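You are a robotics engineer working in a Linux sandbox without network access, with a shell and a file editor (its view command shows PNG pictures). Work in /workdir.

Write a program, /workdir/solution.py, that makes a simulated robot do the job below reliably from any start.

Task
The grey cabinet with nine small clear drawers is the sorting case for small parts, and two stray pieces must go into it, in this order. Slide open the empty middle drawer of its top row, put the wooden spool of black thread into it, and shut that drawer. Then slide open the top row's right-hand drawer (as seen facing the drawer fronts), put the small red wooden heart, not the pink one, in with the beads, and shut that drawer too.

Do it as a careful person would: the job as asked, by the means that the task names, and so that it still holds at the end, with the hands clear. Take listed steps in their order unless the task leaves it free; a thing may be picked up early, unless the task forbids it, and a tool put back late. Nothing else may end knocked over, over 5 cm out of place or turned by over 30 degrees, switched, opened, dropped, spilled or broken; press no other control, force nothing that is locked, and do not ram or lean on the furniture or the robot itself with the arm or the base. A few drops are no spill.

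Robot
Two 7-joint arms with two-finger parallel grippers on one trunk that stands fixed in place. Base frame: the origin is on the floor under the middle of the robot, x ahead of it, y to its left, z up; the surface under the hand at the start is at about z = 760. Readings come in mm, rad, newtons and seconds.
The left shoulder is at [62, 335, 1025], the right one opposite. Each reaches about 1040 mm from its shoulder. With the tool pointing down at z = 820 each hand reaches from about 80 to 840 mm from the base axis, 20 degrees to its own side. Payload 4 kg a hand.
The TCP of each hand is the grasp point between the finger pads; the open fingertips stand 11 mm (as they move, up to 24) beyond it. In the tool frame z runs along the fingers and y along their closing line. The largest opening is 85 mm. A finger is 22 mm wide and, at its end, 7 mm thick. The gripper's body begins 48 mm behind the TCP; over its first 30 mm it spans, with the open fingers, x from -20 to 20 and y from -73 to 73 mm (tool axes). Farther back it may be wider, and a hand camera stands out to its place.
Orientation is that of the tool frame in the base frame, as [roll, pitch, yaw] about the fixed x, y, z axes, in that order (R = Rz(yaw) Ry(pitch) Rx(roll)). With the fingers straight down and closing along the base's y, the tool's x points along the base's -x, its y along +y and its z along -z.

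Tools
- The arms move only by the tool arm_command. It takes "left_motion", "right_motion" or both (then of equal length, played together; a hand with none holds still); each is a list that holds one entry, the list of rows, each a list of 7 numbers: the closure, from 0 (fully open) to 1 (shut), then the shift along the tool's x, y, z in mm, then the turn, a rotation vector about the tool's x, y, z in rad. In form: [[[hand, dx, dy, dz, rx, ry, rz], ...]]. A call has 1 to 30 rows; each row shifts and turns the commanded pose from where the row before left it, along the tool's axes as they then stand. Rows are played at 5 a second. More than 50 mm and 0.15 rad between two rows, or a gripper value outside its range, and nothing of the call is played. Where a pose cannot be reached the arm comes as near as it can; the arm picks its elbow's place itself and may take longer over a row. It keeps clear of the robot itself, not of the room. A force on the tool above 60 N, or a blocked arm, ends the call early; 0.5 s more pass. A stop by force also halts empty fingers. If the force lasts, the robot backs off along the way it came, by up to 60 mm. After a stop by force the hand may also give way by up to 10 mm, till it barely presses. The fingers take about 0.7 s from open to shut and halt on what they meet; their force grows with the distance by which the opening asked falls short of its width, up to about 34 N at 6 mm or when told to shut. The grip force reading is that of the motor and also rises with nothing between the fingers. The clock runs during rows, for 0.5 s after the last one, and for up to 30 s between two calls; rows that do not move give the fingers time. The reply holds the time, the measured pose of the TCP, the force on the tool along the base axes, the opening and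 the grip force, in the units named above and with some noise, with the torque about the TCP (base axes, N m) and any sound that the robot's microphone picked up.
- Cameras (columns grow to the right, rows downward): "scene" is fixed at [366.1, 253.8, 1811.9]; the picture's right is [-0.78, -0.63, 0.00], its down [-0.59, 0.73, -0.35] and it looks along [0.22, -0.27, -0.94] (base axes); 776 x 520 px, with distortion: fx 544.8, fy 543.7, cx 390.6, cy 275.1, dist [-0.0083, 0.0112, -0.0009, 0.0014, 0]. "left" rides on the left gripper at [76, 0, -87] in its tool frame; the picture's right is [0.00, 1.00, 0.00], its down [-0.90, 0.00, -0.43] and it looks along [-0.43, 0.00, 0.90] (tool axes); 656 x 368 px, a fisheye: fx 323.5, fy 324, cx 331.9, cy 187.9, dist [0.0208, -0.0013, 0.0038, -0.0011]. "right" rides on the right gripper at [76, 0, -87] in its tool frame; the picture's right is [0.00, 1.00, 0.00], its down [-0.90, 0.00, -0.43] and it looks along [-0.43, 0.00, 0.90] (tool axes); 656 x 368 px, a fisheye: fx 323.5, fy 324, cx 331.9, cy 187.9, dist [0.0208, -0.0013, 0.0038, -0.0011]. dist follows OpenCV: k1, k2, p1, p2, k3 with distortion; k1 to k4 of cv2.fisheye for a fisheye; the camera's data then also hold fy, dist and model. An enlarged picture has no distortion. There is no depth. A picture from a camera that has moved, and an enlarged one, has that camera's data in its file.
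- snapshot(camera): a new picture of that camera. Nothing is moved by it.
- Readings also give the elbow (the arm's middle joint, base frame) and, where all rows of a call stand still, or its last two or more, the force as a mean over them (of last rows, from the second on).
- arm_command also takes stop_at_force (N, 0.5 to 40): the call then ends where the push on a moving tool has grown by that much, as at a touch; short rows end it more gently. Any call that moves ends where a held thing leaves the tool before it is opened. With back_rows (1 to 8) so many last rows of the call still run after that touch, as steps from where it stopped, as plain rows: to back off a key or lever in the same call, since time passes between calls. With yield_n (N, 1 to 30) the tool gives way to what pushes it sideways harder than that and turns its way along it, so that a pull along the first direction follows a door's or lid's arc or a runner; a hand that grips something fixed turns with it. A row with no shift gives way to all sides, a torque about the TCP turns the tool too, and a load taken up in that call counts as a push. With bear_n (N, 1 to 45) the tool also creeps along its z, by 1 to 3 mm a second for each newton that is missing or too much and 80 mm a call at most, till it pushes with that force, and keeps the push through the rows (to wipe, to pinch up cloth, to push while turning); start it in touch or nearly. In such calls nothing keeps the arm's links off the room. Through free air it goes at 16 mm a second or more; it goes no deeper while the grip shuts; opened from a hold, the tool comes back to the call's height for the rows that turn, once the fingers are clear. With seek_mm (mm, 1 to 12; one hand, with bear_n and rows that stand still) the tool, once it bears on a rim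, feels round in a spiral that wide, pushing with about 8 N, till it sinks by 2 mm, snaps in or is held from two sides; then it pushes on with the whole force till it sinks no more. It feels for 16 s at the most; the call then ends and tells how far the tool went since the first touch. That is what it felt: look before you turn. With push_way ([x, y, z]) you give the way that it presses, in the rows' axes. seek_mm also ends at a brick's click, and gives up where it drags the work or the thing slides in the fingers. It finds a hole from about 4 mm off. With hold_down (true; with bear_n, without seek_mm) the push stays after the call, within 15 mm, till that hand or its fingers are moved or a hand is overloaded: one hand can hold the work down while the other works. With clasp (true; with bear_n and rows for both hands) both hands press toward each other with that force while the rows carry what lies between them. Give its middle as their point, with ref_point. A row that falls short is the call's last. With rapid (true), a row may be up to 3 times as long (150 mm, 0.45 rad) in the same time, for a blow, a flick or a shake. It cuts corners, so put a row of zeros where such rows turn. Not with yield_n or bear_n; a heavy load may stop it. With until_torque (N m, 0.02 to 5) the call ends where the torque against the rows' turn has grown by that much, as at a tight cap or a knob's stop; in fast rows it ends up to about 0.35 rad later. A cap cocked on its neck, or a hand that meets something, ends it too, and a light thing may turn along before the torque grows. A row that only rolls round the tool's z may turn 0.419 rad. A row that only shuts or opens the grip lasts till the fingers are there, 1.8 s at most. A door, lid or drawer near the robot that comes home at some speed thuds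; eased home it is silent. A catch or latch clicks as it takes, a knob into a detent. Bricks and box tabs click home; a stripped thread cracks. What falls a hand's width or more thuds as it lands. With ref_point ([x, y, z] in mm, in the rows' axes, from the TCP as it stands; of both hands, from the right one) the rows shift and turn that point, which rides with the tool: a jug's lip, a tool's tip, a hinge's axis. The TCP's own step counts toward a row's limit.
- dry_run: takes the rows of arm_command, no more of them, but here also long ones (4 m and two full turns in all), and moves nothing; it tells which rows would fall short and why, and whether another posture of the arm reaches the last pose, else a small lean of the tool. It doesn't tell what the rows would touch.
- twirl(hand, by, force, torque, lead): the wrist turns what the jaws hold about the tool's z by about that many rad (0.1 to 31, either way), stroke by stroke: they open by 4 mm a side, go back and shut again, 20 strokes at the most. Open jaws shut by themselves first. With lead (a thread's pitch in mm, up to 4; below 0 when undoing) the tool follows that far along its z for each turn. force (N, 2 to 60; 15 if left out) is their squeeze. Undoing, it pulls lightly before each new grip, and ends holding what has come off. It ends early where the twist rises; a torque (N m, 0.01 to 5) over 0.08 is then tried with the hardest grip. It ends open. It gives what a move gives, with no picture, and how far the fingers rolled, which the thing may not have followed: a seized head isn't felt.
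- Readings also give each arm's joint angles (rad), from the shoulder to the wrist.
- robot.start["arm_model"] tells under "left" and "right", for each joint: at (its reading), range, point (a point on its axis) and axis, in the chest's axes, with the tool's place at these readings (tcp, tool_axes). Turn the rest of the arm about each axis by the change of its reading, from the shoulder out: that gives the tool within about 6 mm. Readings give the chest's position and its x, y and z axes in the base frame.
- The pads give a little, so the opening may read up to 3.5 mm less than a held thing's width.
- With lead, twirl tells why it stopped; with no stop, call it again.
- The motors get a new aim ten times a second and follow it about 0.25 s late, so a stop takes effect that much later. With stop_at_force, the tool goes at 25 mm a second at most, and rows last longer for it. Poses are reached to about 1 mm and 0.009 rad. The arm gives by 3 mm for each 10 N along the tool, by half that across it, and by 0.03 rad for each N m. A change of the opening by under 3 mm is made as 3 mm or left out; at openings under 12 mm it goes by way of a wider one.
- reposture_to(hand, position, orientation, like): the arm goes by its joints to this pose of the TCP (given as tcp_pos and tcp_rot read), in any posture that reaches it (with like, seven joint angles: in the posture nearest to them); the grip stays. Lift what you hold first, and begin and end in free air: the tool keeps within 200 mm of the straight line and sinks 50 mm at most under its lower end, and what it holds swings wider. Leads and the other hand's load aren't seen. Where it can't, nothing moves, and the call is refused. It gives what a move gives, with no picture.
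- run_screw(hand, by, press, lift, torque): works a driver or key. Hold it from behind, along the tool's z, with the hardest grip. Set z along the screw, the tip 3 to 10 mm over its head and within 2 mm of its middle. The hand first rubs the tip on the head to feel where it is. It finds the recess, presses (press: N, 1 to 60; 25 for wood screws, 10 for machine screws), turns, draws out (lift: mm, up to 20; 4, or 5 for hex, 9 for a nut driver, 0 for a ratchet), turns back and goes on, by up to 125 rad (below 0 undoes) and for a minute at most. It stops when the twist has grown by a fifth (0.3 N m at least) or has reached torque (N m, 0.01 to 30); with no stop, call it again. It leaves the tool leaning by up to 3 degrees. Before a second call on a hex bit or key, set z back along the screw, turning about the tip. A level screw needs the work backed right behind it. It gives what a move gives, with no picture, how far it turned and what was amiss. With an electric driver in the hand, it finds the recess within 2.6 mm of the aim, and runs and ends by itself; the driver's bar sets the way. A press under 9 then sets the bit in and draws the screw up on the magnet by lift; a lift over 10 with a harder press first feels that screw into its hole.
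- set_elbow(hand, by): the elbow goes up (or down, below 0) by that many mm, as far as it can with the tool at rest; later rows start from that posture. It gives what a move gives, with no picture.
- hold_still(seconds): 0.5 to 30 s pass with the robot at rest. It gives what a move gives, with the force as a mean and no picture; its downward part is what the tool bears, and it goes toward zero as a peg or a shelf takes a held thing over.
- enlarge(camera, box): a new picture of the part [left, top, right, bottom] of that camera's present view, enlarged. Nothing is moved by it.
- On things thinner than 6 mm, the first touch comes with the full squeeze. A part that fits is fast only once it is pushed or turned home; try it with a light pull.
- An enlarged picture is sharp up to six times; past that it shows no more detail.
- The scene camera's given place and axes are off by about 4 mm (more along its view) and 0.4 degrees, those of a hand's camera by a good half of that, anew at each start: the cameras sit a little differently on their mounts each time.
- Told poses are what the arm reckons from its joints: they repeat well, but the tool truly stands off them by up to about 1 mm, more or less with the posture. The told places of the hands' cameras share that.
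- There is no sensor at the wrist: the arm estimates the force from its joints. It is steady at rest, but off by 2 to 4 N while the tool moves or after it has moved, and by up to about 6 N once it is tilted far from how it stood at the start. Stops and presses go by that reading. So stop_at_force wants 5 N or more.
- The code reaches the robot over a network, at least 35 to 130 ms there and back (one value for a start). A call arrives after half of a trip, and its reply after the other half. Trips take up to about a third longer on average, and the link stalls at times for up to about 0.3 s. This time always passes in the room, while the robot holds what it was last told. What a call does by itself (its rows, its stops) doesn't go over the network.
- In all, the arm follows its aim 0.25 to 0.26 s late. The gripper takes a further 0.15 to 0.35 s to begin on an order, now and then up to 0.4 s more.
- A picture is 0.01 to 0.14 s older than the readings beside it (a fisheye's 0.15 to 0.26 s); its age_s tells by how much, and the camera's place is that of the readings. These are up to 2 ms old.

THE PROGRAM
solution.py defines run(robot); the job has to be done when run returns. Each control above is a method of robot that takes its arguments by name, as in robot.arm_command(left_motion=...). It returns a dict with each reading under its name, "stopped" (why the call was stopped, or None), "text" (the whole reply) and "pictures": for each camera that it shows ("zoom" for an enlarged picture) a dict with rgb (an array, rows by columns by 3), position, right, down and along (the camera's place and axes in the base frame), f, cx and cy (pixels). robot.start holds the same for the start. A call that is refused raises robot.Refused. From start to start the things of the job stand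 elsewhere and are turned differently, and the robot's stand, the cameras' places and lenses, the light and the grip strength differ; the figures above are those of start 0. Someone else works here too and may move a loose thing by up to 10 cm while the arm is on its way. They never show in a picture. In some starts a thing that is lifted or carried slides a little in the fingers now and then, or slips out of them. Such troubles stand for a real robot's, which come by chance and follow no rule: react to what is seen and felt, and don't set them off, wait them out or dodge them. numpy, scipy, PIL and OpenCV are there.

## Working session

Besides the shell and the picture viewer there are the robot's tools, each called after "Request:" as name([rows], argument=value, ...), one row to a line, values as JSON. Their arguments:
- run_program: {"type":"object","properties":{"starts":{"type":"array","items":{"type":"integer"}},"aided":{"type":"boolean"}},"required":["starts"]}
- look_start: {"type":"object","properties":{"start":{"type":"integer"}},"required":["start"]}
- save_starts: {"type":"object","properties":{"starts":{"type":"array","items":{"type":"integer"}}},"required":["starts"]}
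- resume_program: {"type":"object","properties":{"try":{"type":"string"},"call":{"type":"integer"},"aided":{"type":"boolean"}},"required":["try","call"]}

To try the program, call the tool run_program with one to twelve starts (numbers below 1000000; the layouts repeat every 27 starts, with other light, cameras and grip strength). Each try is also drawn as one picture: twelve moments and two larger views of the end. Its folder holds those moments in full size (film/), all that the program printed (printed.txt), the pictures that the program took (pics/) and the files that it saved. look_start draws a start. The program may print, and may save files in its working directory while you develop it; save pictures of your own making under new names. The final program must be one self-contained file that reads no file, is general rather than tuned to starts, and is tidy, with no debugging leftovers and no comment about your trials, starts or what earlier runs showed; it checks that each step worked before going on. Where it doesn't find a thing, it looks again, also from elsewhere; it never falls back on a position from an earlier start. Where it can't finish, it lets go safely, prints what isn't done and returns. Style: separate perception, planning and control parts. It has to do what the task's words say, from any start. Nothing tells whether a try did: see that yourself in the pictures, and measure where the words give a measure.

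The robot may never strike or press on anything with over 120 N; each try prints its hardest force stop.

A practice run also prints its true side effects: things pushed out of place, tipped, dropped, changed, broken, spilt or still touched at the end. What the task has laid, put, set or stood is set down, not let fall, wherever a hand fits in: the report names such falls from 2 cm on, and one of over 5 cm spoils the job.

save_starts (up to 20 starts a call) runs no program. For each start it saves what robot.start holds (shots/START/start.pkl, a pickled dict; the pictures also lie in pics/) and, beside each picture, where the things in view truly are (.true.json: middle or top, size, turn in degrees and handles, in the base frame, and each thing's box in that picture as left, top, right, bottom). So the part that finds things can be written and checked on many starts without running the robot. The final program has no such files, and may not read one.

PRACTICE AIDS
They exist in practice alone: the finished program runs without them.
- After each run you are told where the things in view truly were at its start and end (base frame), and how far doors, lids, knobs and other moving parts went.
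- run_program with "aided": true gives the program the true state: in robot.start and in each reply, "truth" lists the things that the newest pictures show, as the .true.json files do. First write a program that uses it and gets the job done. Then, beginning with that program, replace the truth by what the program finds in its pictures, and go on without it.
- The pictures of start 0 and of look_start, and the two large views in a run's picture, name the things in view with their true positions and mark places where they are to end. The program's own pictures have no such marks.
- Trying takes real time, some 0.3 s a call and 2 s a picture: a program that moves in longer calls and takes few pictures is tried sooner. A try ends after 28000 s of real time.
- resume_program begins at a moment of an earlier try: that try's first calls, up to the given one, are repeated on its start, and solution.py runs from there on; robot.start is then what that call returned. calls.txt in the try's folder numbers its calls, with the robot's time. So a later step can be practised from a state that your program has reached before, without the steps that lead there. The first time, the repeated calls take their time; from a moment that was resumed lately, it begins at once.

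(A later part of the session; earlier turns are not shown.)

```bash
cd /workdir && cat src/40_planning.py; cat dev/log.py; cat dev/brief.sh
```

```text
# ======================================================================================
# Planning
# ======================================================================================

# ---- The hands and what is in their way ----------------------------------------------

SIDES = {"left": 1.0, "right": -1.0}
FULL_OPENING, PAD_HALF_WIDTH = 85.0, 11.0
UPPER_ARM, FOREARM, WRIST_TO_TCP = 421.0, 314.0, 309.5
CAMERA_PLACE, CAMERA_AXIS = np.array([76.0, 0.0, -87.0]), np.array([-0.43, 0.0, 0.903])


def fingertip(opening):
    """How far the fingertips stand beyond the TCP."""
    return float(np.interp(opening, [0, 30, 50, 67, 85], [24, 23, 20.5, 17.5, 11]))


def box_surface(*ranges):
    points = grid(*(np.linspace(low, high, int((high - low) / 22) + 2) for low, high in ranges))
    return points[np.any((points == points.min(0)) | (points == points.max(0)), 1)]


HAND_BODY = np.vstack([box_surface((-20, 20), (-73, 73), (-100, -66)),     # knuckles
                       box_surface((-54, 45), (-45, 45), (-260, -88)),     # wrist
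                       box_surface((62, 98), (-13, 13), (-117, -84)),      # camera
                       box_surface((35, 80), (-45, 45), (-170, -145))])    # camera's base


def hand_shape(opening):
    """Points on the outside of a hand, in the tool frame."""
    back = np.concatenate([np.arange(0.0, 36.0, 9.0), np.arange(36.0, 66.0, 2.0), np.arange(66.0, 91.0, 8.0)])
    stations = [0, 37, 43, 47, 53, 90]
    half_width = np.interp(back, stations, [PAD_HALF_WIDTH, PAD_HALF_WIDTH, 15, 15, 15, 19])
    outside = np.minimum(opening / 2 + np.interp(back, stations, [7, 11, 26, 29.5, 32.5, 51]), 73)
    fingers = [np.column_stack([x * half_width, y * outside, fingertip(opening) - back])
               for x in (-1, 1) for y in (-1, 1)]
    return np.vstack(fingers + [HAND_BODY])


def outer_boxes(cabinet):
    """The cabinet with its tabs, and its open drawers as solids, in the cabinet's frame."""
    far_corner, lowest_tab = (CABINET_DEPTH, CABINET_HALF_WIDTH, CABINET_HEIGHT), TAB_Z - 2 * ROW_PITCH - 5
    boxes = [[(0, -CABINET_HALF_WIDTH, 0), far_corner], [(-TAB_DEPTH, -CABINET_HALF_WIDTH, lowest_tab), far_corner]]
    for column, slide in cabinet.slides.items():
        y, half = column * COLUMN_PITCH, INNER_HALF_WIDTH + 4
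        boxes.append([(-slide - TAB_DEPTH, y - half, FLOOR_Z - 5), (0, y + half, RIM_Z + 2)])
    return np.array(boxes, float)


def inner_boxes(cabinet, column):
    """What lies round the inside of an open top drawer, in the cabinet's frame."""
    y, far = column * COLUMN_PITCH, 400.0
    return np.array([[(-2, -far, 0), (far, far, CABINET_HEIGHT)],
                     [(-far, y + INNER_HALF_WIDTH, 0), (far, far, RIM_Z)],
                     [(-far, -far, 0), (far, y - INNER_HALF_WIDTH, RIM_Z)],
                     [(-far, -far, 0), (2 - cabinet.out(column), far, RIM_Z)]], float)


def clearance(cabinet, boxes, shape, poses):
    """The least distance between a shape at these poses and the boxes."""
    points = cabinet.pose.to_local(np.vstack([pose.to_base(shape) for pose in poses]))
    gaps = (np.maximum(np.maximum(low - points, points - high), 0.0) for low, high in boxes)
    return float(np.sqrt(min(np.einsum("ij,ij->i", gap, gap).min() for gap in gaps)))


# ---- The arms and their ways ---------------------------------------------------------

# The arms mirror each other, so one set of joint angles serves for both.
SURVEY_JOINTS = np.array([0.5, 0.1, 0.0, 1.8, 0.0, 0.8, 2.6])
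HOME_JOINTS = np.array([-0.64, 0.39, -0.65, 1.70, 0.27, 0.96, -0.09])
EASY_JOINTS = np.array([[-2.2, 2.2], [0.08, 1.9], [-1.6, 1.6], [0.15, 2.49],
                        [-2.6, 2.6], [-1.95, 1.95], [-2.9, 2.9]])


def line(start, goal):
    shift, rotation = start.gap(goal)
    count = int(max(np.linalg.norm(shift) / 20, np.linalg.norm(rotation) / 0.12)) + 2
    return [start.toward(goal, share) for share in np.linspace(0, 1, count)]


class Arm:
    """An arm's kinematics, to foresee how its joints move while the tool follows a way."""

    def __init__(self, start, name):
        model = start["arm_model"][name]
        chest = Pose(np.array(start["chest position"], float), np.array(start["chest axes"], float).T)
        self.side, self.zero, self.range = SIDES[name], np.array(model["at"]), np.array(model["range"])
        self.points, self.axes = chest.to_base(model["point"]), np.array(model["axis"]) @ chest.R.T
        u, _, vt = np.linalg.svd(chest.R @ np.array(model["tool_axes"]).T)
        self.tool = Pose(chest.to_base(model["tcp"]), u @ vt)
        self.home = Pose(np.array([520.0, self.side * 400, TABLE_Z + 220]), tool_axes(np.radians(10), 0.0))

    def forward(self, joints):
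        """The tool's pose and its Jacobian, with lengths in units of the forearm."""
        R, p, axes, points = np.eye(3), np.zeros(3), [], []
        for axis, point, step in zip(self.axes, self.points, turn(self.axes * (joints - self.zero)[:, None])):
            axes.append(R @ axis)
            points.append(R @ point + p)
            R, p = R @ step, R @ (point - step @ point) + p
        tool = Pose(R @ self.tool.p + p, R @ self.tool.R)
        return tool, np.vstack([np.cross(axes, tool.p - points).T / FOREARM, np.transpose(axes)])

    def follow(self, joints, poses):
        """The joints after straight lines through the poses; None if they are not easy to follow."""
        low = np.clip(joints - 0.12, self.range[:, 0], EASY_JOINTS[:, 0])
        high = np.clip(joints + 0.12, EASY_JOINTS[:, 1], self.range[:, 1])
        for pose in (pose for start, goal in zip(poses, poses[1:]) for pose in line(start, goal)):
            before = joints
            for _ in range(2):
                tool, jacobian = self.forward(joints)
                shift, rotation = tool.gap(pose)
                error = np.append(shift / FOREARM, tool.R @ rotation)
                joints = joints + jacobian.T @ np.linalg.solve(jacobian @ jacobian.T + 1e-4 * np.eye(6), error)
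            if np.any((joints < low) | (joints > high)) or np.abs(joints - before).max() > 0.6:
                return None
        return joints

    def strain(self, pose):
        """A cost for poses where the arm is folded, stretched, or has its upper arm upright."""
        wrist = pose.backed(WRIST_TO_TCP).p - self.points[1]
        span = np.linalg.norm(wrist)
        if not 262 < span < 726:
            return np.inf
        lean = (np.arccos(wrist[2] / span)
                - np.arccos((UPPER_ARM ** 2 + span ** 2 - FOREARM ** 2) / (2 * UPPER_ARM * span)))
        return max(0, 370 - span) / 40 + max(0, span - 670) / 25 + max(0, 0.25 - lean) * 8


def cheapest_first(entries):
    return [item for cost, item in sorted(entries, key=lambda entry: entry[0]) if np.isfinite(cost)]


def clear_routes(arm, cabinet, shape, start, goal):
    """Ways from start to goal that keep clear of the cabinet, as lists of poses, short ones first."""
    boxes, back = outer_boxes(cabinet), -cabinet.pose.R[:, 0]
    margin = min(20.0, 0.8 * clearance(cabinet, boxes, shape, [start, goal]))

    def detours(pose):
        levels = (pose.p[2], start.p[2], goal.p[2], TABLE_Z + CABINET_HEIGHT + 60)
        rises = {max(0.0, level - pose.p[2]) for level in levels}
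        return [pose.moved(distance * back + rise * UP) for distance in (0, 50, 110, 180) for rise in rises]

    def cost(a, b):
        legs = np.linalg.norm(np.diff([start.p, a.p, b.p, goal.p], axis=0), axis=1)
        return legs @ [1.05, 1.0, 1.05] / 60 + (arm.strain(a) + arm.strain(a.toward(b, 0.5)) + arm.strain(b)) / 3

    for route in cheapest_first((cost(a, b), [start, a, b, goal]) for a in detours(start) for b in detours(goal)):
        if all(clearance(cabinet, boxes, shape, line(a, b)) >= margin for a, b in zip(route, route[1:])):
            yield route


def plan_route(arm, joints, cabinet, shape, start, goal, then=()):
    """A clear way that the arm follows with ease, and `then` too, with the joints at its end.

    Without one, both are None.
    """
    for route in islice(clear_routes(arm, cabinet, shape, start, goal), 8):
        after = arm.follow(joints, route + list(then))
        if after is not None:
            return route, after
    return None, None


# ---- Where to look from --------------------------------------------------------------

def survey_poses(arm):
    """Views over the table, with the camera on the robot's side of the hand."""
    return [Pose(np.array([x, arm.side * y, TABLE_Z + z]), tool_axes(np.radians(-tilt), np.pi))
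            for x, y, z, tilt in ((450, 150, 360, 30), (480, 80, 340, 38), (450, 230, 400, 35))]


def view_poses(arm, cabinet, point, distance):
    """Clear poses, with their costs, from which the hand's camera looks straight at a point."""
    boxes, shape = outer_boxes(cabinet), hand_shape(FULL_OPENING)
    for tilt, heading in np.radians(grid([0, 10, 25, 40, 52], np.arange(-90, 91, 30))):
        axes = tool_axes(tilt, heading)
        eye = point - distance * axes @ CAMERA_AXIS
        pose = Pose(eye - axes @ CAMERA_PLACE, axes)
        cost = arm.strain(pose) + 2 * abs(tilt - 0.7) + 0.5 * abs(heading) - arm.side * point[1] / 100
        in_front = pose.p[0] < cabinet.x + 20 and abs(pose.p[1]) < 520
        if (np.isfinite(cost) and in_front and not hidden_by_cabinet(cabinet, eye, point)
                and clearance(cabinet, boxes, shape, [pose]) > 25):
            yield cost, pose


def search_points(cabinet):
    """Points of the table whose views together cover what the hands can reach."""
    return cabinet.pose.to_base([(-90, 0, 0), (-120, 270, 0), (-120, -270, 0), (-280, 230, 0),
                                 (-280, -230, 0), (-280, 0, 0), (60, 300, 0), (60, -300, 0)])


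# ---- Drawers -------------------------------------------------------------------------

OPEN_SLIDE, OPEN_ENOUGH, SHUT_SLIDE, SHUT_ENOUGH = TRAVEL - 4.0, 105.0, -2.0, 1.2


def tab_pose(cabinet, column, back=0.0, up=0.0):
    """The pose that pinches a top drawer's tab by its ends, or one drawn back from it."""
    return Pose(cabinet.at(column, 0, -TAB_DEPTH - 3.6 - back, 0.0, TAB_Z + 1 + up),
                tool_axes(np.radians(58), cabinet.yaw))


def front_views(cabinet, column):
    """Poses from which the camera sees the cabinet's front, the usual one first."""
    aside = cabinet.pose.R[:, 1] * (50 if column == RIGHT else 25)
    return [tab_pose(cabinet, column, 110, 40), tab_pose(cabinet, column, 110, 70).moved(aside),
            tab_pose(cabinet, column, 125, 15).moved(-aside / 2)]


# ---- Taking a piece and setting it down ----------------------------------------------

LOOK_BACK, LIFT = 70.0, 55.0
FETCH_COST = 30.0  # of a grasp that does not fit into the drawer, and only gets the piece into the open


@dataclass(frozen=True)
class Grasp:
    hand: str
    piece: Piece
    tilt: float
    heading: float
    pose: Pose
    width: float
    load: np.ndarray  # the piece's hull in the tool frame
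    cost: float = 0.0
    headroom: bool = True

    @property
    def opening(self):
        return self.width + 20

    @property
    def release(self):
        return self.width + (4.5 if self.piece is HEART else 7.0)

    def fits(self, width):
        """Whether fingers that halt at this width hold the piece; they may pass between flanges."""
        return (self.width if self.piece is HEART else 2 * BARREL_RADIUS + 3) - 7 < width < self.width + 7

    @property
    def look(self):
        return self.pose.backed(LOOK_BACK)

    @property
    def lifted(self):
        """High enough to be carried: straight up, or without headroom back the way the hand came."""
        start = self.pose if self.headroom else self.look
        return start.moved(max(0.0, self.pose.p[2] + LIFT - start.p[2]) * UP)

    @property
    def shape(self):
        return np.vstack([hand_shape(self.width), self.load])


def make_grasp(hand, sighting, tilt, heading):
    """The fingers' lowest corners keep a gap to the table; the pads are centred on what they will touch."""
    gap, crossing = (1.0, 25.0) if sighting.piece is HEART else (3.0, 14.0) if is_tipped(sighting.pose) else (14.0, 34.0)
    axes, hull = tool_axes(tilt, heading), sighting.pose.to_base(sighting.piece.hull)
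    along, across, _ = ((hull - sighting.pose.p) @ turn_z(heading)).T
    touched = along[(across > across.max() - 0.7) | (across < across.min() + 0.7)]
    middle = sighting.pose.p + turn_z(heading) @ [midrange(touched), midrange(across), 0.0]
    tips_height = gap + PAD_HALF_WIDTH * np.sin(tilt)
    lead = min((crossing - tips_height) * np.tan(tilt), 8.5)
    tips = np.append(middle[:2], sighting.level + tips_height) + lead * turn_z(heading)[:, 0]
    pose = Pose(tips, axes).backed(fingertip(np.ptp(across)))
    return Grasp(hand, sighting.piece, tilt, heading, pose, float(np.ptp(across)), pose.to_local(hull))


def grasp_headings(sighting):
    """Headings that give a steady grip, with their costs."""
    if sighting.piece is HEART and is_tipped(sighting.pose):
        return []
    if sighting.piece is HEART:  # best with a flat side on one pad, worst across its widest
        yaw = np.arctan2(sighting.pose.R[1, 0], sighting.pose.R[0, 0])
        return [(wrap(yaw + k * np.pi / 4), (2.0, 0.0, 4.0, 0.0)[k % 4]) for k in range(8)]
    if is_tipped(sighting.pose):
        yaw = np.arctan2(sighting.pose.R[1, 2], sighting.pose.R[0, 2])
        return [(wrap(yaw + k * np.pi / 8), (0, 15, np.inf, 15, 4, 15, np.inf, 15)[k % 8]) for k in range(16)]
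    return [(heading, 0.0) for heading in np.radians(np.arange(-120, 121, 15))]


def placement_pose(cabinet, grasp, tilt):
    """The held piece just over the drawer's floor: mid-drawer, or in the free part behind the beads."""
    axes, column = tool_axes(tilt, cabinet.yaw), grasp.piece.column
    spot = cabinet.at(column, 0, cabinet.out(column) * (0.7 if column == RIGHT else 0.55), 0.0, FLOOR_Z + 1)
    middle = axes @ (grasp.load.mean(0) * [1, 0, 1])
    return Pose(spot - np.append(middle[:2], (grasp.shape @ axes[2]).min()), axes)


def over_rim(pose):
    return pose.moved((RIM_Z - FLOOR_Z + 16) * UP)


def on_table(grasp, pose):
    """The pose straight under or over this one at which the held piece rests on the table."""
    return pose.moved((TABLE_Z - pose.to_base(grasp.shape)[:, 2].min()) * UP)


def low_pose(cabinet, grasp, back, aside):
    """The held piece low over the table, so far in front of the cabinet and beside its drawer."""
    spot = cabinet.pose.to_base([-back, grasp.piece.column * COLUMN_PITCH + aside, 0.0])
    return on_table(grasp, Pose(spot, tool_axes(min(grasp.tilt, np.radians(30)), cabinet.yaw))).moved(LIFT * UP)


def waiting_pose(arm, cabinet, grasp):
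    """Where a hand waits with its piece, leaving the drawer to the other hand."""
    return low_pose(cabinet, grasp, 225.0, arm.side * 300)


def low_approach(cabinet, grasp, start, place):
    """Poses that keep a piece low, where a slip does least harm, till it is beside its drawer."""
    side = np.copysign(1.0, cabinet.pose.to_local(start.p)[1] - grasp.piece.column * COLUMN_PITCH)
    low, over = low_pose(cabinet, grasp, 140.0, side * 160), over_rim(place)
    return [low, Pose(np.append(low.p[:2], over.p[2]), over.R), over, place]


def plan_placement(arm, cabinet, grasp):
    """Where the hand lets go in the open drawer, with a cost; the pose is None if nothing fits."""
    boxes = inner_boxes(cabinet, grasp.piece.column)
    shape = np.vstack([hand_shape(grasp.release), grasp.load])
    best = (np.inf, None)
    for tilt in np.radians(np.arange(0, 51, 5)):
        lowest = placement_pose(cabinet, grasp, tilt)
        cost = (arm.strain(over_rim(lowest)) + 12 * max(0.0, tilt - 0.62)
                + abs(tilt - grasp.tilt) * (6 if grasp.piece is HEART else 20))
        for rise in np.arange(0.0, 20.0, 1.5):
            pose = lowest.moved(rise * UP)
            if cost + rise / 4 < best[0] and clearance(cabinet, boxes, shape, [pose]) > 1.0:
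                best = (cost + rise / 4, pose)
    return best


def ranked_grasps(arms, cabinet, sighting, bias):
    """Grasps that keep clear of the cabinet, the best first; `bias` adds a cost to each."""
    boxes, piece, grasps = outer_boxes(cabinet), sighting.piece, []
    opened = cabinet.with_slide(piece.column, OPEN_SLIDE)
    tilts = np.radians([0] if piece is HEART else [0, 10, 15, 20, 25, 30, 35, 45, 60])
    for name, arm in arms.items():
        for tilt in tilts:
            placing = {}
            for heading, cost in grasp_headings(sighting):
                grasp = make_grasp(name, sighting, tilt, heading)
                cost += arm.strain(grasp.pose) + arm.strain(grasp.look) + 0.6 * abs(heading) + bias(grasp)
                if not np.isfinite(cost):
                    continue
                room = min(clearance(cabinet, boxes, hand_shape(FULL_OPENING), [grasp.look]),
                           clearance(cabinet, boxes, hand_shape(grasp.opening), line(grasp.look, grasp.pose)))
                if room < 3:
                    continue
                size = round(grasp.width / 10)
                if size not in placing:
                    placing[size] = min(plan_placement(arm, opened, grasp)[0], FETCH_COST)
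                cost += placing[size] + tilt + max(0.0, 25 - room) / 6 + (0 if name == piece.hand else 3)
                headroom = clearance(cabinet, boxes, grasp.shape, line(grasp.pose, grasp.lifted)) > 15
                grasps.append(replace(grasp, cost=cost, headroom=headroom))
    return cheapest_first((grasp.cost, grasp) for grasp in grasps)


def can_carry(arm, joints, cabinet, start, grasp):
    """Whether the arm, from this posture, can take the piece so and bring it where the grasp allows."""
    shut = cabinet.out(grasp.piece.column) < OPEN_ENOUGH
    opened = cabinet.with_slide(grasp.piece.column, OPEN_SLIDE) if shut else cabinet
    _, place = plan_placement(arm, opened, grasp)
    legs = [(cabinet, hand_shape(FULL_OPENING), [grasp.look, grasp.pose, grasp.lifted])]
    if shut or place is None:
        legs.append((cabinet, grasp.shape, [waiting_pose(arm, cabinet, grasp)]))
    if place is not None:
        legs.append((opened, grasp.shape, [over_rim(place), place]))
    for state, shape, poses in legs:
        _, joints = plan_route(arm, joints, state, shape, start, poses[0], poses[1:])
        if joints is None:
            return False
        start = poses[-1]
    return True


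# ---- Drawing a piece to where it can be taken ----------------------------------------

@dataclass(frozen=True)
class Stroke:
    """Shut fingertips come down on a piece and draw it over the table."""
    hand: str
    above: Pose   # just over its top
    lowest: Pose  # straight below that, on the table
    shift: np.ndarray

    @property
    def start(self):
        return self.above.backed(LOOK_BACK)


def plan_stroke(arms, cabinet, sighting):
    """A stroke that brings a piece into the open, and lays a heart on edge flat; or None."""
    boxes, shape = outer_boxes(cabinet), hand_shape(0.0)
    hull = sighting.pose.to_base(sighting.piece.hull)
    top = hull[hull[:, 2] > hull[:, 2].max() - 1].mean(0)
    x, y, _ = cabinet.pose.to_local(top)
    shift = cabinet.pose.R @ [(min(-140.0, x - 45) if x > -220 else x + 45) - x, np.clip(y, -330, 250) - y, 0.0]
    strokes = []
    for tilt, heading in np.radians(grid([15, 30, 45, 56], np.arange(-90, 91, 15))):
        axes = tool_axes(tilt, heading)
        edge = axes @ [-PAD_HALF_WIDTH, 0.0, fingertip(0.0)] + 3 * turn_z(heading)[:, 0]
        above, lowest = (Pose(np.append(top[:2], z) - edge, axes) for z in (top[2] + 6, TABLE_Z))
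        way = line(above.backed(LOOK_BACK), above) + line(lowest, lowest.moved(shift))
        room = clearance(cabinet, boxes, shape, way)
        if room > 2:
            strokes += [(arm.strain(lowest) + tilt + 0.6 * abs(heading) + max(0.0, 20 - room) / 3
                         - arm.side * top[1] / 100, Stroke(name, above, lowest, shift)) for name, arm in arms.items()]
    for stroke in cheapest_first(strokes)[:12]:
        arm, way = arms[stroke.hand], [stroke.above, stroke.lowest, stroke.lowest.moved(shift)]
        if plan_route(arm, HOME_JOINTS, cabinet, shape, arm.home, stroke.start, way)[0]:
            return stroke
    return None


# ---- dev only ----
_log=open('log.txt','w',buffering=1); _clock=[0.0]; _npic=[0]
def LOG(*a): _log.write(f'{_clock[0]:6.1f} '+' '.join(str(x) for x in a)+'\n')
def _f(x):
    if isinstance(x,Hand): return x.name
    if isinstance(x,Piece): return x.name
    if isinstance(x,Pose): return f"P({np.round(x.p,1).tolist()} t{np.degrees(np.arccos(np.clip(-x.R[2,2],-1,1))):.0f} h{np.degrees(np.arctan2(x.R[0,1],-x.R[1,1])):.0f})"
    if isinstance(x,Sighting): return f"S({x.piece.name} {np.round(x.pose.p,1).tolist()} {'tipped ' if is_tipped(x.pose) else ''}m{x.match:.2f})"
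    if isinstance(x,Grasp): return f"G({x.hand} {_f(x.pose)} w{x.width:.1f} c{x.cost:.1f})"
    if isinstance(x,Stroke): return f'K({x.hand} {_f(x.above)} {_f(x.shift)})'
    if isinstance(x,Cabinet): return f"C({x.x:.1f} {x.y:.1f} {np.degrees(x.yaw):.2f} { {k:round(float(v),1) for k,v in x.slides.items()} })"
    if isinstance(x,np.ndarray): return str(np.round(x,1).tolist())
    if isinstance(x,(Picture,dict)): return f'pic{_npic[0]}'
    if isinstance(x,(list,tuple)): return '['+' '.join(_f(v) for v in x)+']'
    if isinstance(x,float): return f'{x:.1f}'
    return str(x)
def _trace(cls,name,after=None):
    fn=getattr(cls,name)
    def w(self,*a,**k):
        try: r=fn(self,*a,**k)
        except Trouble as e: LOG('  !',name,e); raise
        LOG(name,getattr(self,'name',''),_f(a),_f(list(k.values())) if k else '','->',_f(r),after(self) if after else ''); return r
    setattr(cls,name,w)
for _n in ('overview','calibrate','look_at_drawer'): _trace(Job,_n,lambda s:_f(s.cabinet))
for _n in ('sight','look_at','hints','choose_grasp','put','put_back','draw_out'): _trace(Job,_n)
for _n in ('take','set_down','pull_tab','reposture','find_table','feel','grip','draw_out'): _trace(Hand,_n,lambda s:f'at {_f(s.pose.p)} w{s.width} j3={s.joints[2]:.2f}')
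class _Proxy:
    def __init__(s,r): s.r=r; s.start=r.start; s.Refused=r.Refused
    def __getattr__(s,n):
        def call(**k):
            rep=getattr(s.r,n)(**k)
            if 'clock' in rep: _clock[0]=rep['clock']
            if n=='snapshot':
                _npic[0]+=1
                import pickle; pickle.dump(rep['pictures'][k['camera']],open(f'p{_npic[0]}.pkl','wb'))
            if n=='set_elbow': LOG('    elbow',k['hand'],rep[k['hand']+'_elbow'],rep[k['hand']+'_joint angles'])
            if n=='arm_command':
                h='left' if 'left_motion' in k else 'right'
                extra=[l for l in rep['text'].split('\n') if 'sound' in l or 'heard' in l]
                if rep['stopped'] or extra: LOG('  STOP',h,rep['stopped'],extra,rep[h+'_tcp_pos'],'F',rep[h+'_wrist_force'],'w',rep[h+'_gripper_width'])
                if VERBOSE: LOG('    cmd',h,len(k[h+'_motion'][0]),rep[h+'_tcp_pos'],'F',rep[h+'_wrist_force'],'w',rep[h+'_gripper_width'],rep[h+'_joint angles'])
            return rep
        return call
VERBOSE=True
_run=run
def run(robot): _run(_Proxy(robot))
#!/bin/bash
# the notable lines of some runs
for d in "$@"; do echo "== $d"; grep -v '   cmd' $d/log.txt | grep -e INJECTED -e '  ! [ptc]' -e 'sight ' -e ' take ' -e 'set_down' -e 'put_back' -e 'choose_grasp.*None' | sed -e 's/red heart/H/g; s/spool/S/g; s/\.[0-9]\([],]\)/\1/g' | cut -c1-125; done
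```

Request:
run_program(starts=[1,4,0,2])

```text
start 1: the program ran to its end; ended at 151 s after 74 calls; force stops 0; side effects: none; picture: runs/021_start1/film.png
truly, at the start (base frame, mm): top middle trimmings cabinet drawer middle [800.0, 20.0, 929.0], slid to 0.0 (shut 0.0, open 117.0); thread spool middle [606.0, 225.0, 781.0], turned -46.0 degrees; top middle trimmings cabinet drawer inside top [802.0, 20.0, 913.0], turned -90.0 degrees; top right trimmings cabinet drawer middle [800.0, -96.0, 929.0], slid to 0.0 (shut 0.0, open 117.0); wooden heart middle [399.0, -135.0, 762.0], turned -72.0 degrees; top right trimmings cabinet drawer inside top [801.0, -96.0, 913.0], turned -90.0 degrees; wooden bead middle [750.0, -132.0, 922.0], turned -90.0 degrees; wooden bead middle [750.0, -108.0, 922.0], turned -90.0 degrees; wooden bead middle [750.0, -84.0, 922.0], turned -90.0 degrees; wooden bead middle [750.0, -60.0, 922.0], turned -90.0 degrees; wooden bead middle [776.0, -122.0, 922.0], turned -90.0 degrees; wooden bead middle [776.0, -70.0, 922.0], turned -90.0 degrees
truly, at the end (base frame, mm): top middle trimmings cabinet drawer middle [797.0, 20.0, 929.0], slid to 0.0 (shut 0.0, open 117.0); thread spool middle [606.0, 225.0, 781.0], turned -46.0 degrees; top right trimmings cabinet drawer middle [798.0, -96.0, 929.0], slid to 0.0 (shut 0.0, open 117.0); wooden heart middle [803.0, -101.0, 915.0], turned -46.0 degrees; length of yarn middle [634.0, 344.0, 769.0]; wooden star middle [670.0, -417.0, 762.0], turned -65.0 degrees; wooden heart middle [665.0, -466.0, 762.0], turned -40.0 degrees; wooden star middle [670.0, -516.0, 762.0], turned -15.0 degrees; pearl flower middle [705.0, -316.0, 762.0], turned -22.0 degrees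; pearl flower middle [705.0, -298.0, 762.0], turned -39.0 degrees; leaf-patterned jar middle [581.0, 651.0, 827.0], turned 90.0 degrees; pearl flower middle [705.0, -280.0, 762.0], turned -56.0 degrees; pearl flower middle [725.0, -316.0, 762.0], turned 63.0 degrees; pearl flower middle [725.0, -298.0, 762.0], turned 46.0 degrees; pearl flower middle [705.0, -262.0, 762.0], turned -73.0 degrees; pearl flower middle [725.0, -280.0, 762.0], turned 29.0 degrees
truly, parts that move: top middle trimmings cabinet drawer slides from 0 (shut) to 117 (open) mm: 0 at the start, 0 to 0 on the way, 0 at the end; top right trimmings cabinet drawer slides from 0 (shut) to 117 (open) mm: 0 at the start, 0 to 111.6 on the way, 0 at the end; top left trimmings cabinet drawer slides from 0 (shut) to 117 (open) mm: 0 at the start, 0 to 0 on the way, 0 at the end; banding wheel head turns from 0 (shut) to 360 (open) degrees: -0 at the start, -0 to -0 on the way, -0 at the end; middle left trimmings cabinet drawer slides from 0 (shut) to 117 (open) mm: 0 at the start, 0 to 0 on the way, 0 at the end; middle right trimmings cabinet drawer slides from 0 (shut) to 117 (open) mm: 0 at the start, 0 to 0 on the way, 0 at the end; middle middle trimmings cabinet drawer slides from 0 (shut) to 117 (open) mm: 0 at the start, 0 to 0 on the way, 0 at the end
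Trouble: the right hand has no way to [ 328. -135.  833.].
Done: both pieces are in their drawers, and the drawers are shut.

start 4: the program ran to its end; ended at 215 s after 97 calls; force stops 0; side effects: none; picture: runs/021_start4/film.png
truly, at the start (base frame, mm): top middle trimmings cabinet drawer middle [850.0, 20.0, 929.0], slid to 0.0 (shut 0.0, open 117.0); thread spool middle [548.0, 313.0, 781.0], turned -35.0 degrees; top middle trimmings cabinet drawer inside top [852.0, 20.0, 913.0], turned -90.0 degrees; top right trimmings cabinet drawer middle [850.0, -96.0, 929.0], slid to 0.0 (shut 0.0, open 117.0); wooden heart middle [586.0, -127.0, 762.0], turned -34.0 degrees; top right trimmings cabinet drawer inside top [851.0, -96.0, 913.0], turned -90.0 degrees
truly, at the end (base frame, mm): top middle trimmings cabinet drawer middle [850.0, 20.0, 929.0], slid to 0.0 (shut 0.0, open 117.0); thread spool middle [548.0, 313.0, 781.0], turned -35.0 degrees; top right trimmings cabinet drawer middle [851.0, -96.0, 929.0], slid to 0.0 (shut 0.0, open 117.0); wooden heart middle [854.0, -101.0, 915.0], turned -48.0 degrees; top right trimmings cabinet drawer inside top [852.0, -96.0, 913.0], turned -90.0 degrees; length of yarn middle [676.0, 347.0, 768.0]; wooden star middle [720.0, -417.0, 762.0], turned -65.0 degrees; wooden heart middle [715.0, -466.0, 762.0], turned -40.0 degrees; wooden star middle [720.0, -516.0, 762.0], turned -15.0 degrees; leaf-patterned jar middle [631.0, 651.0, 827.0], turned 90.0 degrees; pearl flower middle [755.0, -316.0, 762.0], turned -22.0 degrees; pearl flower middle [755.0, -298.0, 762.0], turned -39.0 degrees; pearl flower middle [755.0, -280.0, 762.0], turned -56.0 degrees; pearl flower middle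 [775.0, -316.0, 762.0], turned 63.0 degrees; pearl flower middle [755.0, -262.0, 762.0], turned -73.0 degrees; pearl flower middle [775.0, -298.0, 762.0], turned 46.0 degrees
truly, parts that move: top middle trimmings cabinet drawer slides from 0 (shut) to 117 (open) mm: 0 at the start, 0 to 0 on the way, 0 at the end; top right trimmings cabinet drawer slides from 0 (shut) to 117 (open) mm: 0 at the start, 0 to 112.1 on the way, 0 at the end; top left trimmings cabinet drawer slides from 0 (shut) to 117 (open) mm: 0 at the start, 0 to 0 on the way, 0 at the end; banding wheel head turns from 0 (shut) to 360 (open) degrees: -0 at the start, -0 to -0 on the way, -0 at the end; glue gun switch slides from 0 (shut) to 13 (open) mm: 0 at the start, 0 to 0 on the way, 0 at the end; bottom right trimmings cabinet drawer slides from 0 (shut) to 117 (open) mm: 0 at the start, 0 to 0 on the way, 0 at the end; middle right trimmings cabinet drawer slides from 0 (shut) to 117 (open) mm: 0 at the start, 0 to 0 on the way, 0 at the end
Trouble: the red heart lay where no hand could take it.
Done: both pieces are in their drawers, and the drawers are shut.

start 0: the program ran to its end; ended at 207 s after 95 calls; force stops 0; side effects: none; picture: runs/021_start0/film.png
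truly, at the start (base frame, mm): top middle trimmings cabinet drawer middle [800.0, 70.0, 929.0], slid to 0.0 (shut 0.0, open 117.0); thread spool middle [433.0, 295.0, 781.0], turned -65.0 degrees; top right trimmings cabinet drawer middle [800.0, -46.0, 929.0], slid to 0.0 (shut 0.0, open 117.0); wooden heart middle [639.0, -158.0, 762.0], turned -17.0 degrees; top right trimmings cabinet drawer inside top [801.0, -46.0, 913.0], turned -90.0 degrees
truly, at the end (base frame, mm): top middle trimmings cabinet drawer middle [798.0, 70.0, 929.0], slid to 0.0 (shut 0.0, open 117.0); thread spool middle [433.0, 295.0, 781.0], turned -65.0 degrees; top right trimmings cabinet drawer middle [798.0, -46.0, 929.0], slid to 0.0 (shut 0.0, open 117.0); top right trimmings cabinet drawer inside top [800.0, -46.0, 913.0], turned -90.0 degrees; length of yarn middle [626.0, 397.0, 768.0]; wooden heart middle [665.0, -416.0, 762.0], turned -40.0 degrees; wooden star middle [670.0, -367.0, 762.0], turned -65.0 degrees; wooden star middle [670.0, -466.0, 762.0], turned -15.0 degrees; wooden bead middle [748.0, 221.0, 922.0], turned -90.0 degrees; wooden bead middle [748.0, 197.0, 922.0], turned -90.0 degrees; pearl flower middle [705.0, -266.0, 762.0], turned -22.0 degrees; wooden bead middle [774.0, 211.0, 922.0], turned -90.0 degrees; pearl flower middle [705.0, -248.0, 762.0], turned -39.0 degrees; wooden bead middle [748.0, 173.0, 922.0], turned -90.0 degrees; pearl flower middle [725.0, -266.0, 762.0], turned 63.0 degrees; blue ribbon reel middle [760.0, 209.0, 850.0], turned 0.0 degrees
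truly, parts that move: top middle trimmings cabinet drawer slides from 0 (shut) to 117 (open) mm: 0 at the start, 0 to 0 on the way, 0 at the end; top right trimmings cabinet drawer slides from 0 (shut) to 117 (open) mm: 0 at the start, 0 to 112.1 on the way, 0 at the end; top left trimmings cabinet drawer slides from 0 (shut) to 117 (open) mm: 0 at the start, 0 to 0 on the way, 0 at the end; glue gun switch slides from 0 (shut) to 13 (open) mm: 0 at the start, 0 to 0 on the way, 0 at the end; bottom right trimmings cabinet drawer slides from 0 (shut) to 117 (open) mm: 0 at the start, 0 to 0 on the way, 0 at the end; middle right trimmings cabinet drawer slides from 0 (shut) to 117 (open) mm: 0 at the start, 0 to 0 on the way, 0 at the end
Trouble: the red heart lay where no hand could take it.
Done: both pieces are in their drawers, and the drawers are shut.

start 2: the program ran to its end; ended at 222 s after 97 calls; force stops 0; side effects: none; picture: runs/021_start2/film.png
truly, at the start (base frame, mm): top middle trimmings cabinet drawer middle [850.0, 20.0, 929.0], slid to 0.0 (shut 0.0, open 117.0); thread spool middle [448.0, -52.0, 781.0], turned 136.0 degrees; top middle trimmings cabinet drawer inside top [852.0, 20.0, 913.0], turned -90.0 degrees; top right trimmings cabinet drawer middle [850.0, -96.0, 929.0], slid to 0.0 (shut 0.0, open 117.0); wooden heart middle [551.0, -195.0, 762.0], turned -94.0 degrees; top right trimmings cabinet drawer inside top [851.0, -96.0, 913.0], turned -90.0 degrees
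truly, at the end (base frame, mm): top middle trimmings cabinet drawer middle [850.0, 21.0, 929.0], slid to 0.0 (shut 0.0, open 117.0); thread spool middle [448.0, -52.0, 781.0], turned 136.0 degrees; top right trimmings cabinet drawer middle [850.0, -95.0, 929.0], slid to 0.1 (shut 0.0, open 117.0); wooden heart middle [857.0, -99.0, 915.0], turned -46.0 degrees; top right trimmings cabinet drawer inside top [851.0, -95.0, 913.0], turned -90.0 degrees; length of yarn middle [676.0, 347.0, 768.0]; wooden star middle [720.0, -417.0, 762.0], turned -65.0 degrees; wooden heart middle [715.0, -466.0, 762.0], turned -40.0 degrees; wooden star middle [720.0, -516.0, 762.0], turned -15.0 degrees; leaf-patterned jar middle [631.0, 651.0, 827.0], turned 90.0 degrees; pearl flower middle [755.0, -316.0, 762.0], turned -22.0 degrees; pearl flower middle [755.0, -298.0, 762.0], turned -39.0 degrees; pearl flower middle [755.0, -280.0, 762.0], turned -56.0 degrees; pearl flower middle [775.0, -316.0, 762.0], turned 63.0 degrees; pearl flower middle [755.0, -262.0, 762.0], turned -73.0 degrees; pearl flower middle [775.0, -298.0, 762.0], turned 46.0 degrees
truly, parts that move: top middle trimmings cabinet drawer slides from 0 (shut) to 117 (open) mm: 0 at the start, 0 to 0 on the way, 0 at the end; top right trimmings cabinet drawer slides from 0 (shut) to 117 (open) mm: 0 at the start, 0 to 111.9 on the way, 0.1 at the end; top left trimmings cabinet drawer slides from 0 (shut) to 117 (open) mm: 0 at the start, 0 to 0 on the way, 0 at the end; banding wheel head turns from 0 (shut) to 360 (open) degrees: -0 at the start, -0 to -0 on the way, -0 at the end; bottom right trimmings cabinet drawer slides from 0 (shut) to 117 (open) mm: 0 at the start, 0 to 0 on the way, 0 at the end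; middle right trimmings cabinet drawer slides from 0 (shut) to 117 (open) mm: 0 at the start, 0 to 0 on the way, 0 at the end
Trouble: the red heart lay where no hand could take it.
Done: both pieces are in their drawers, and the drawers are shut.
```

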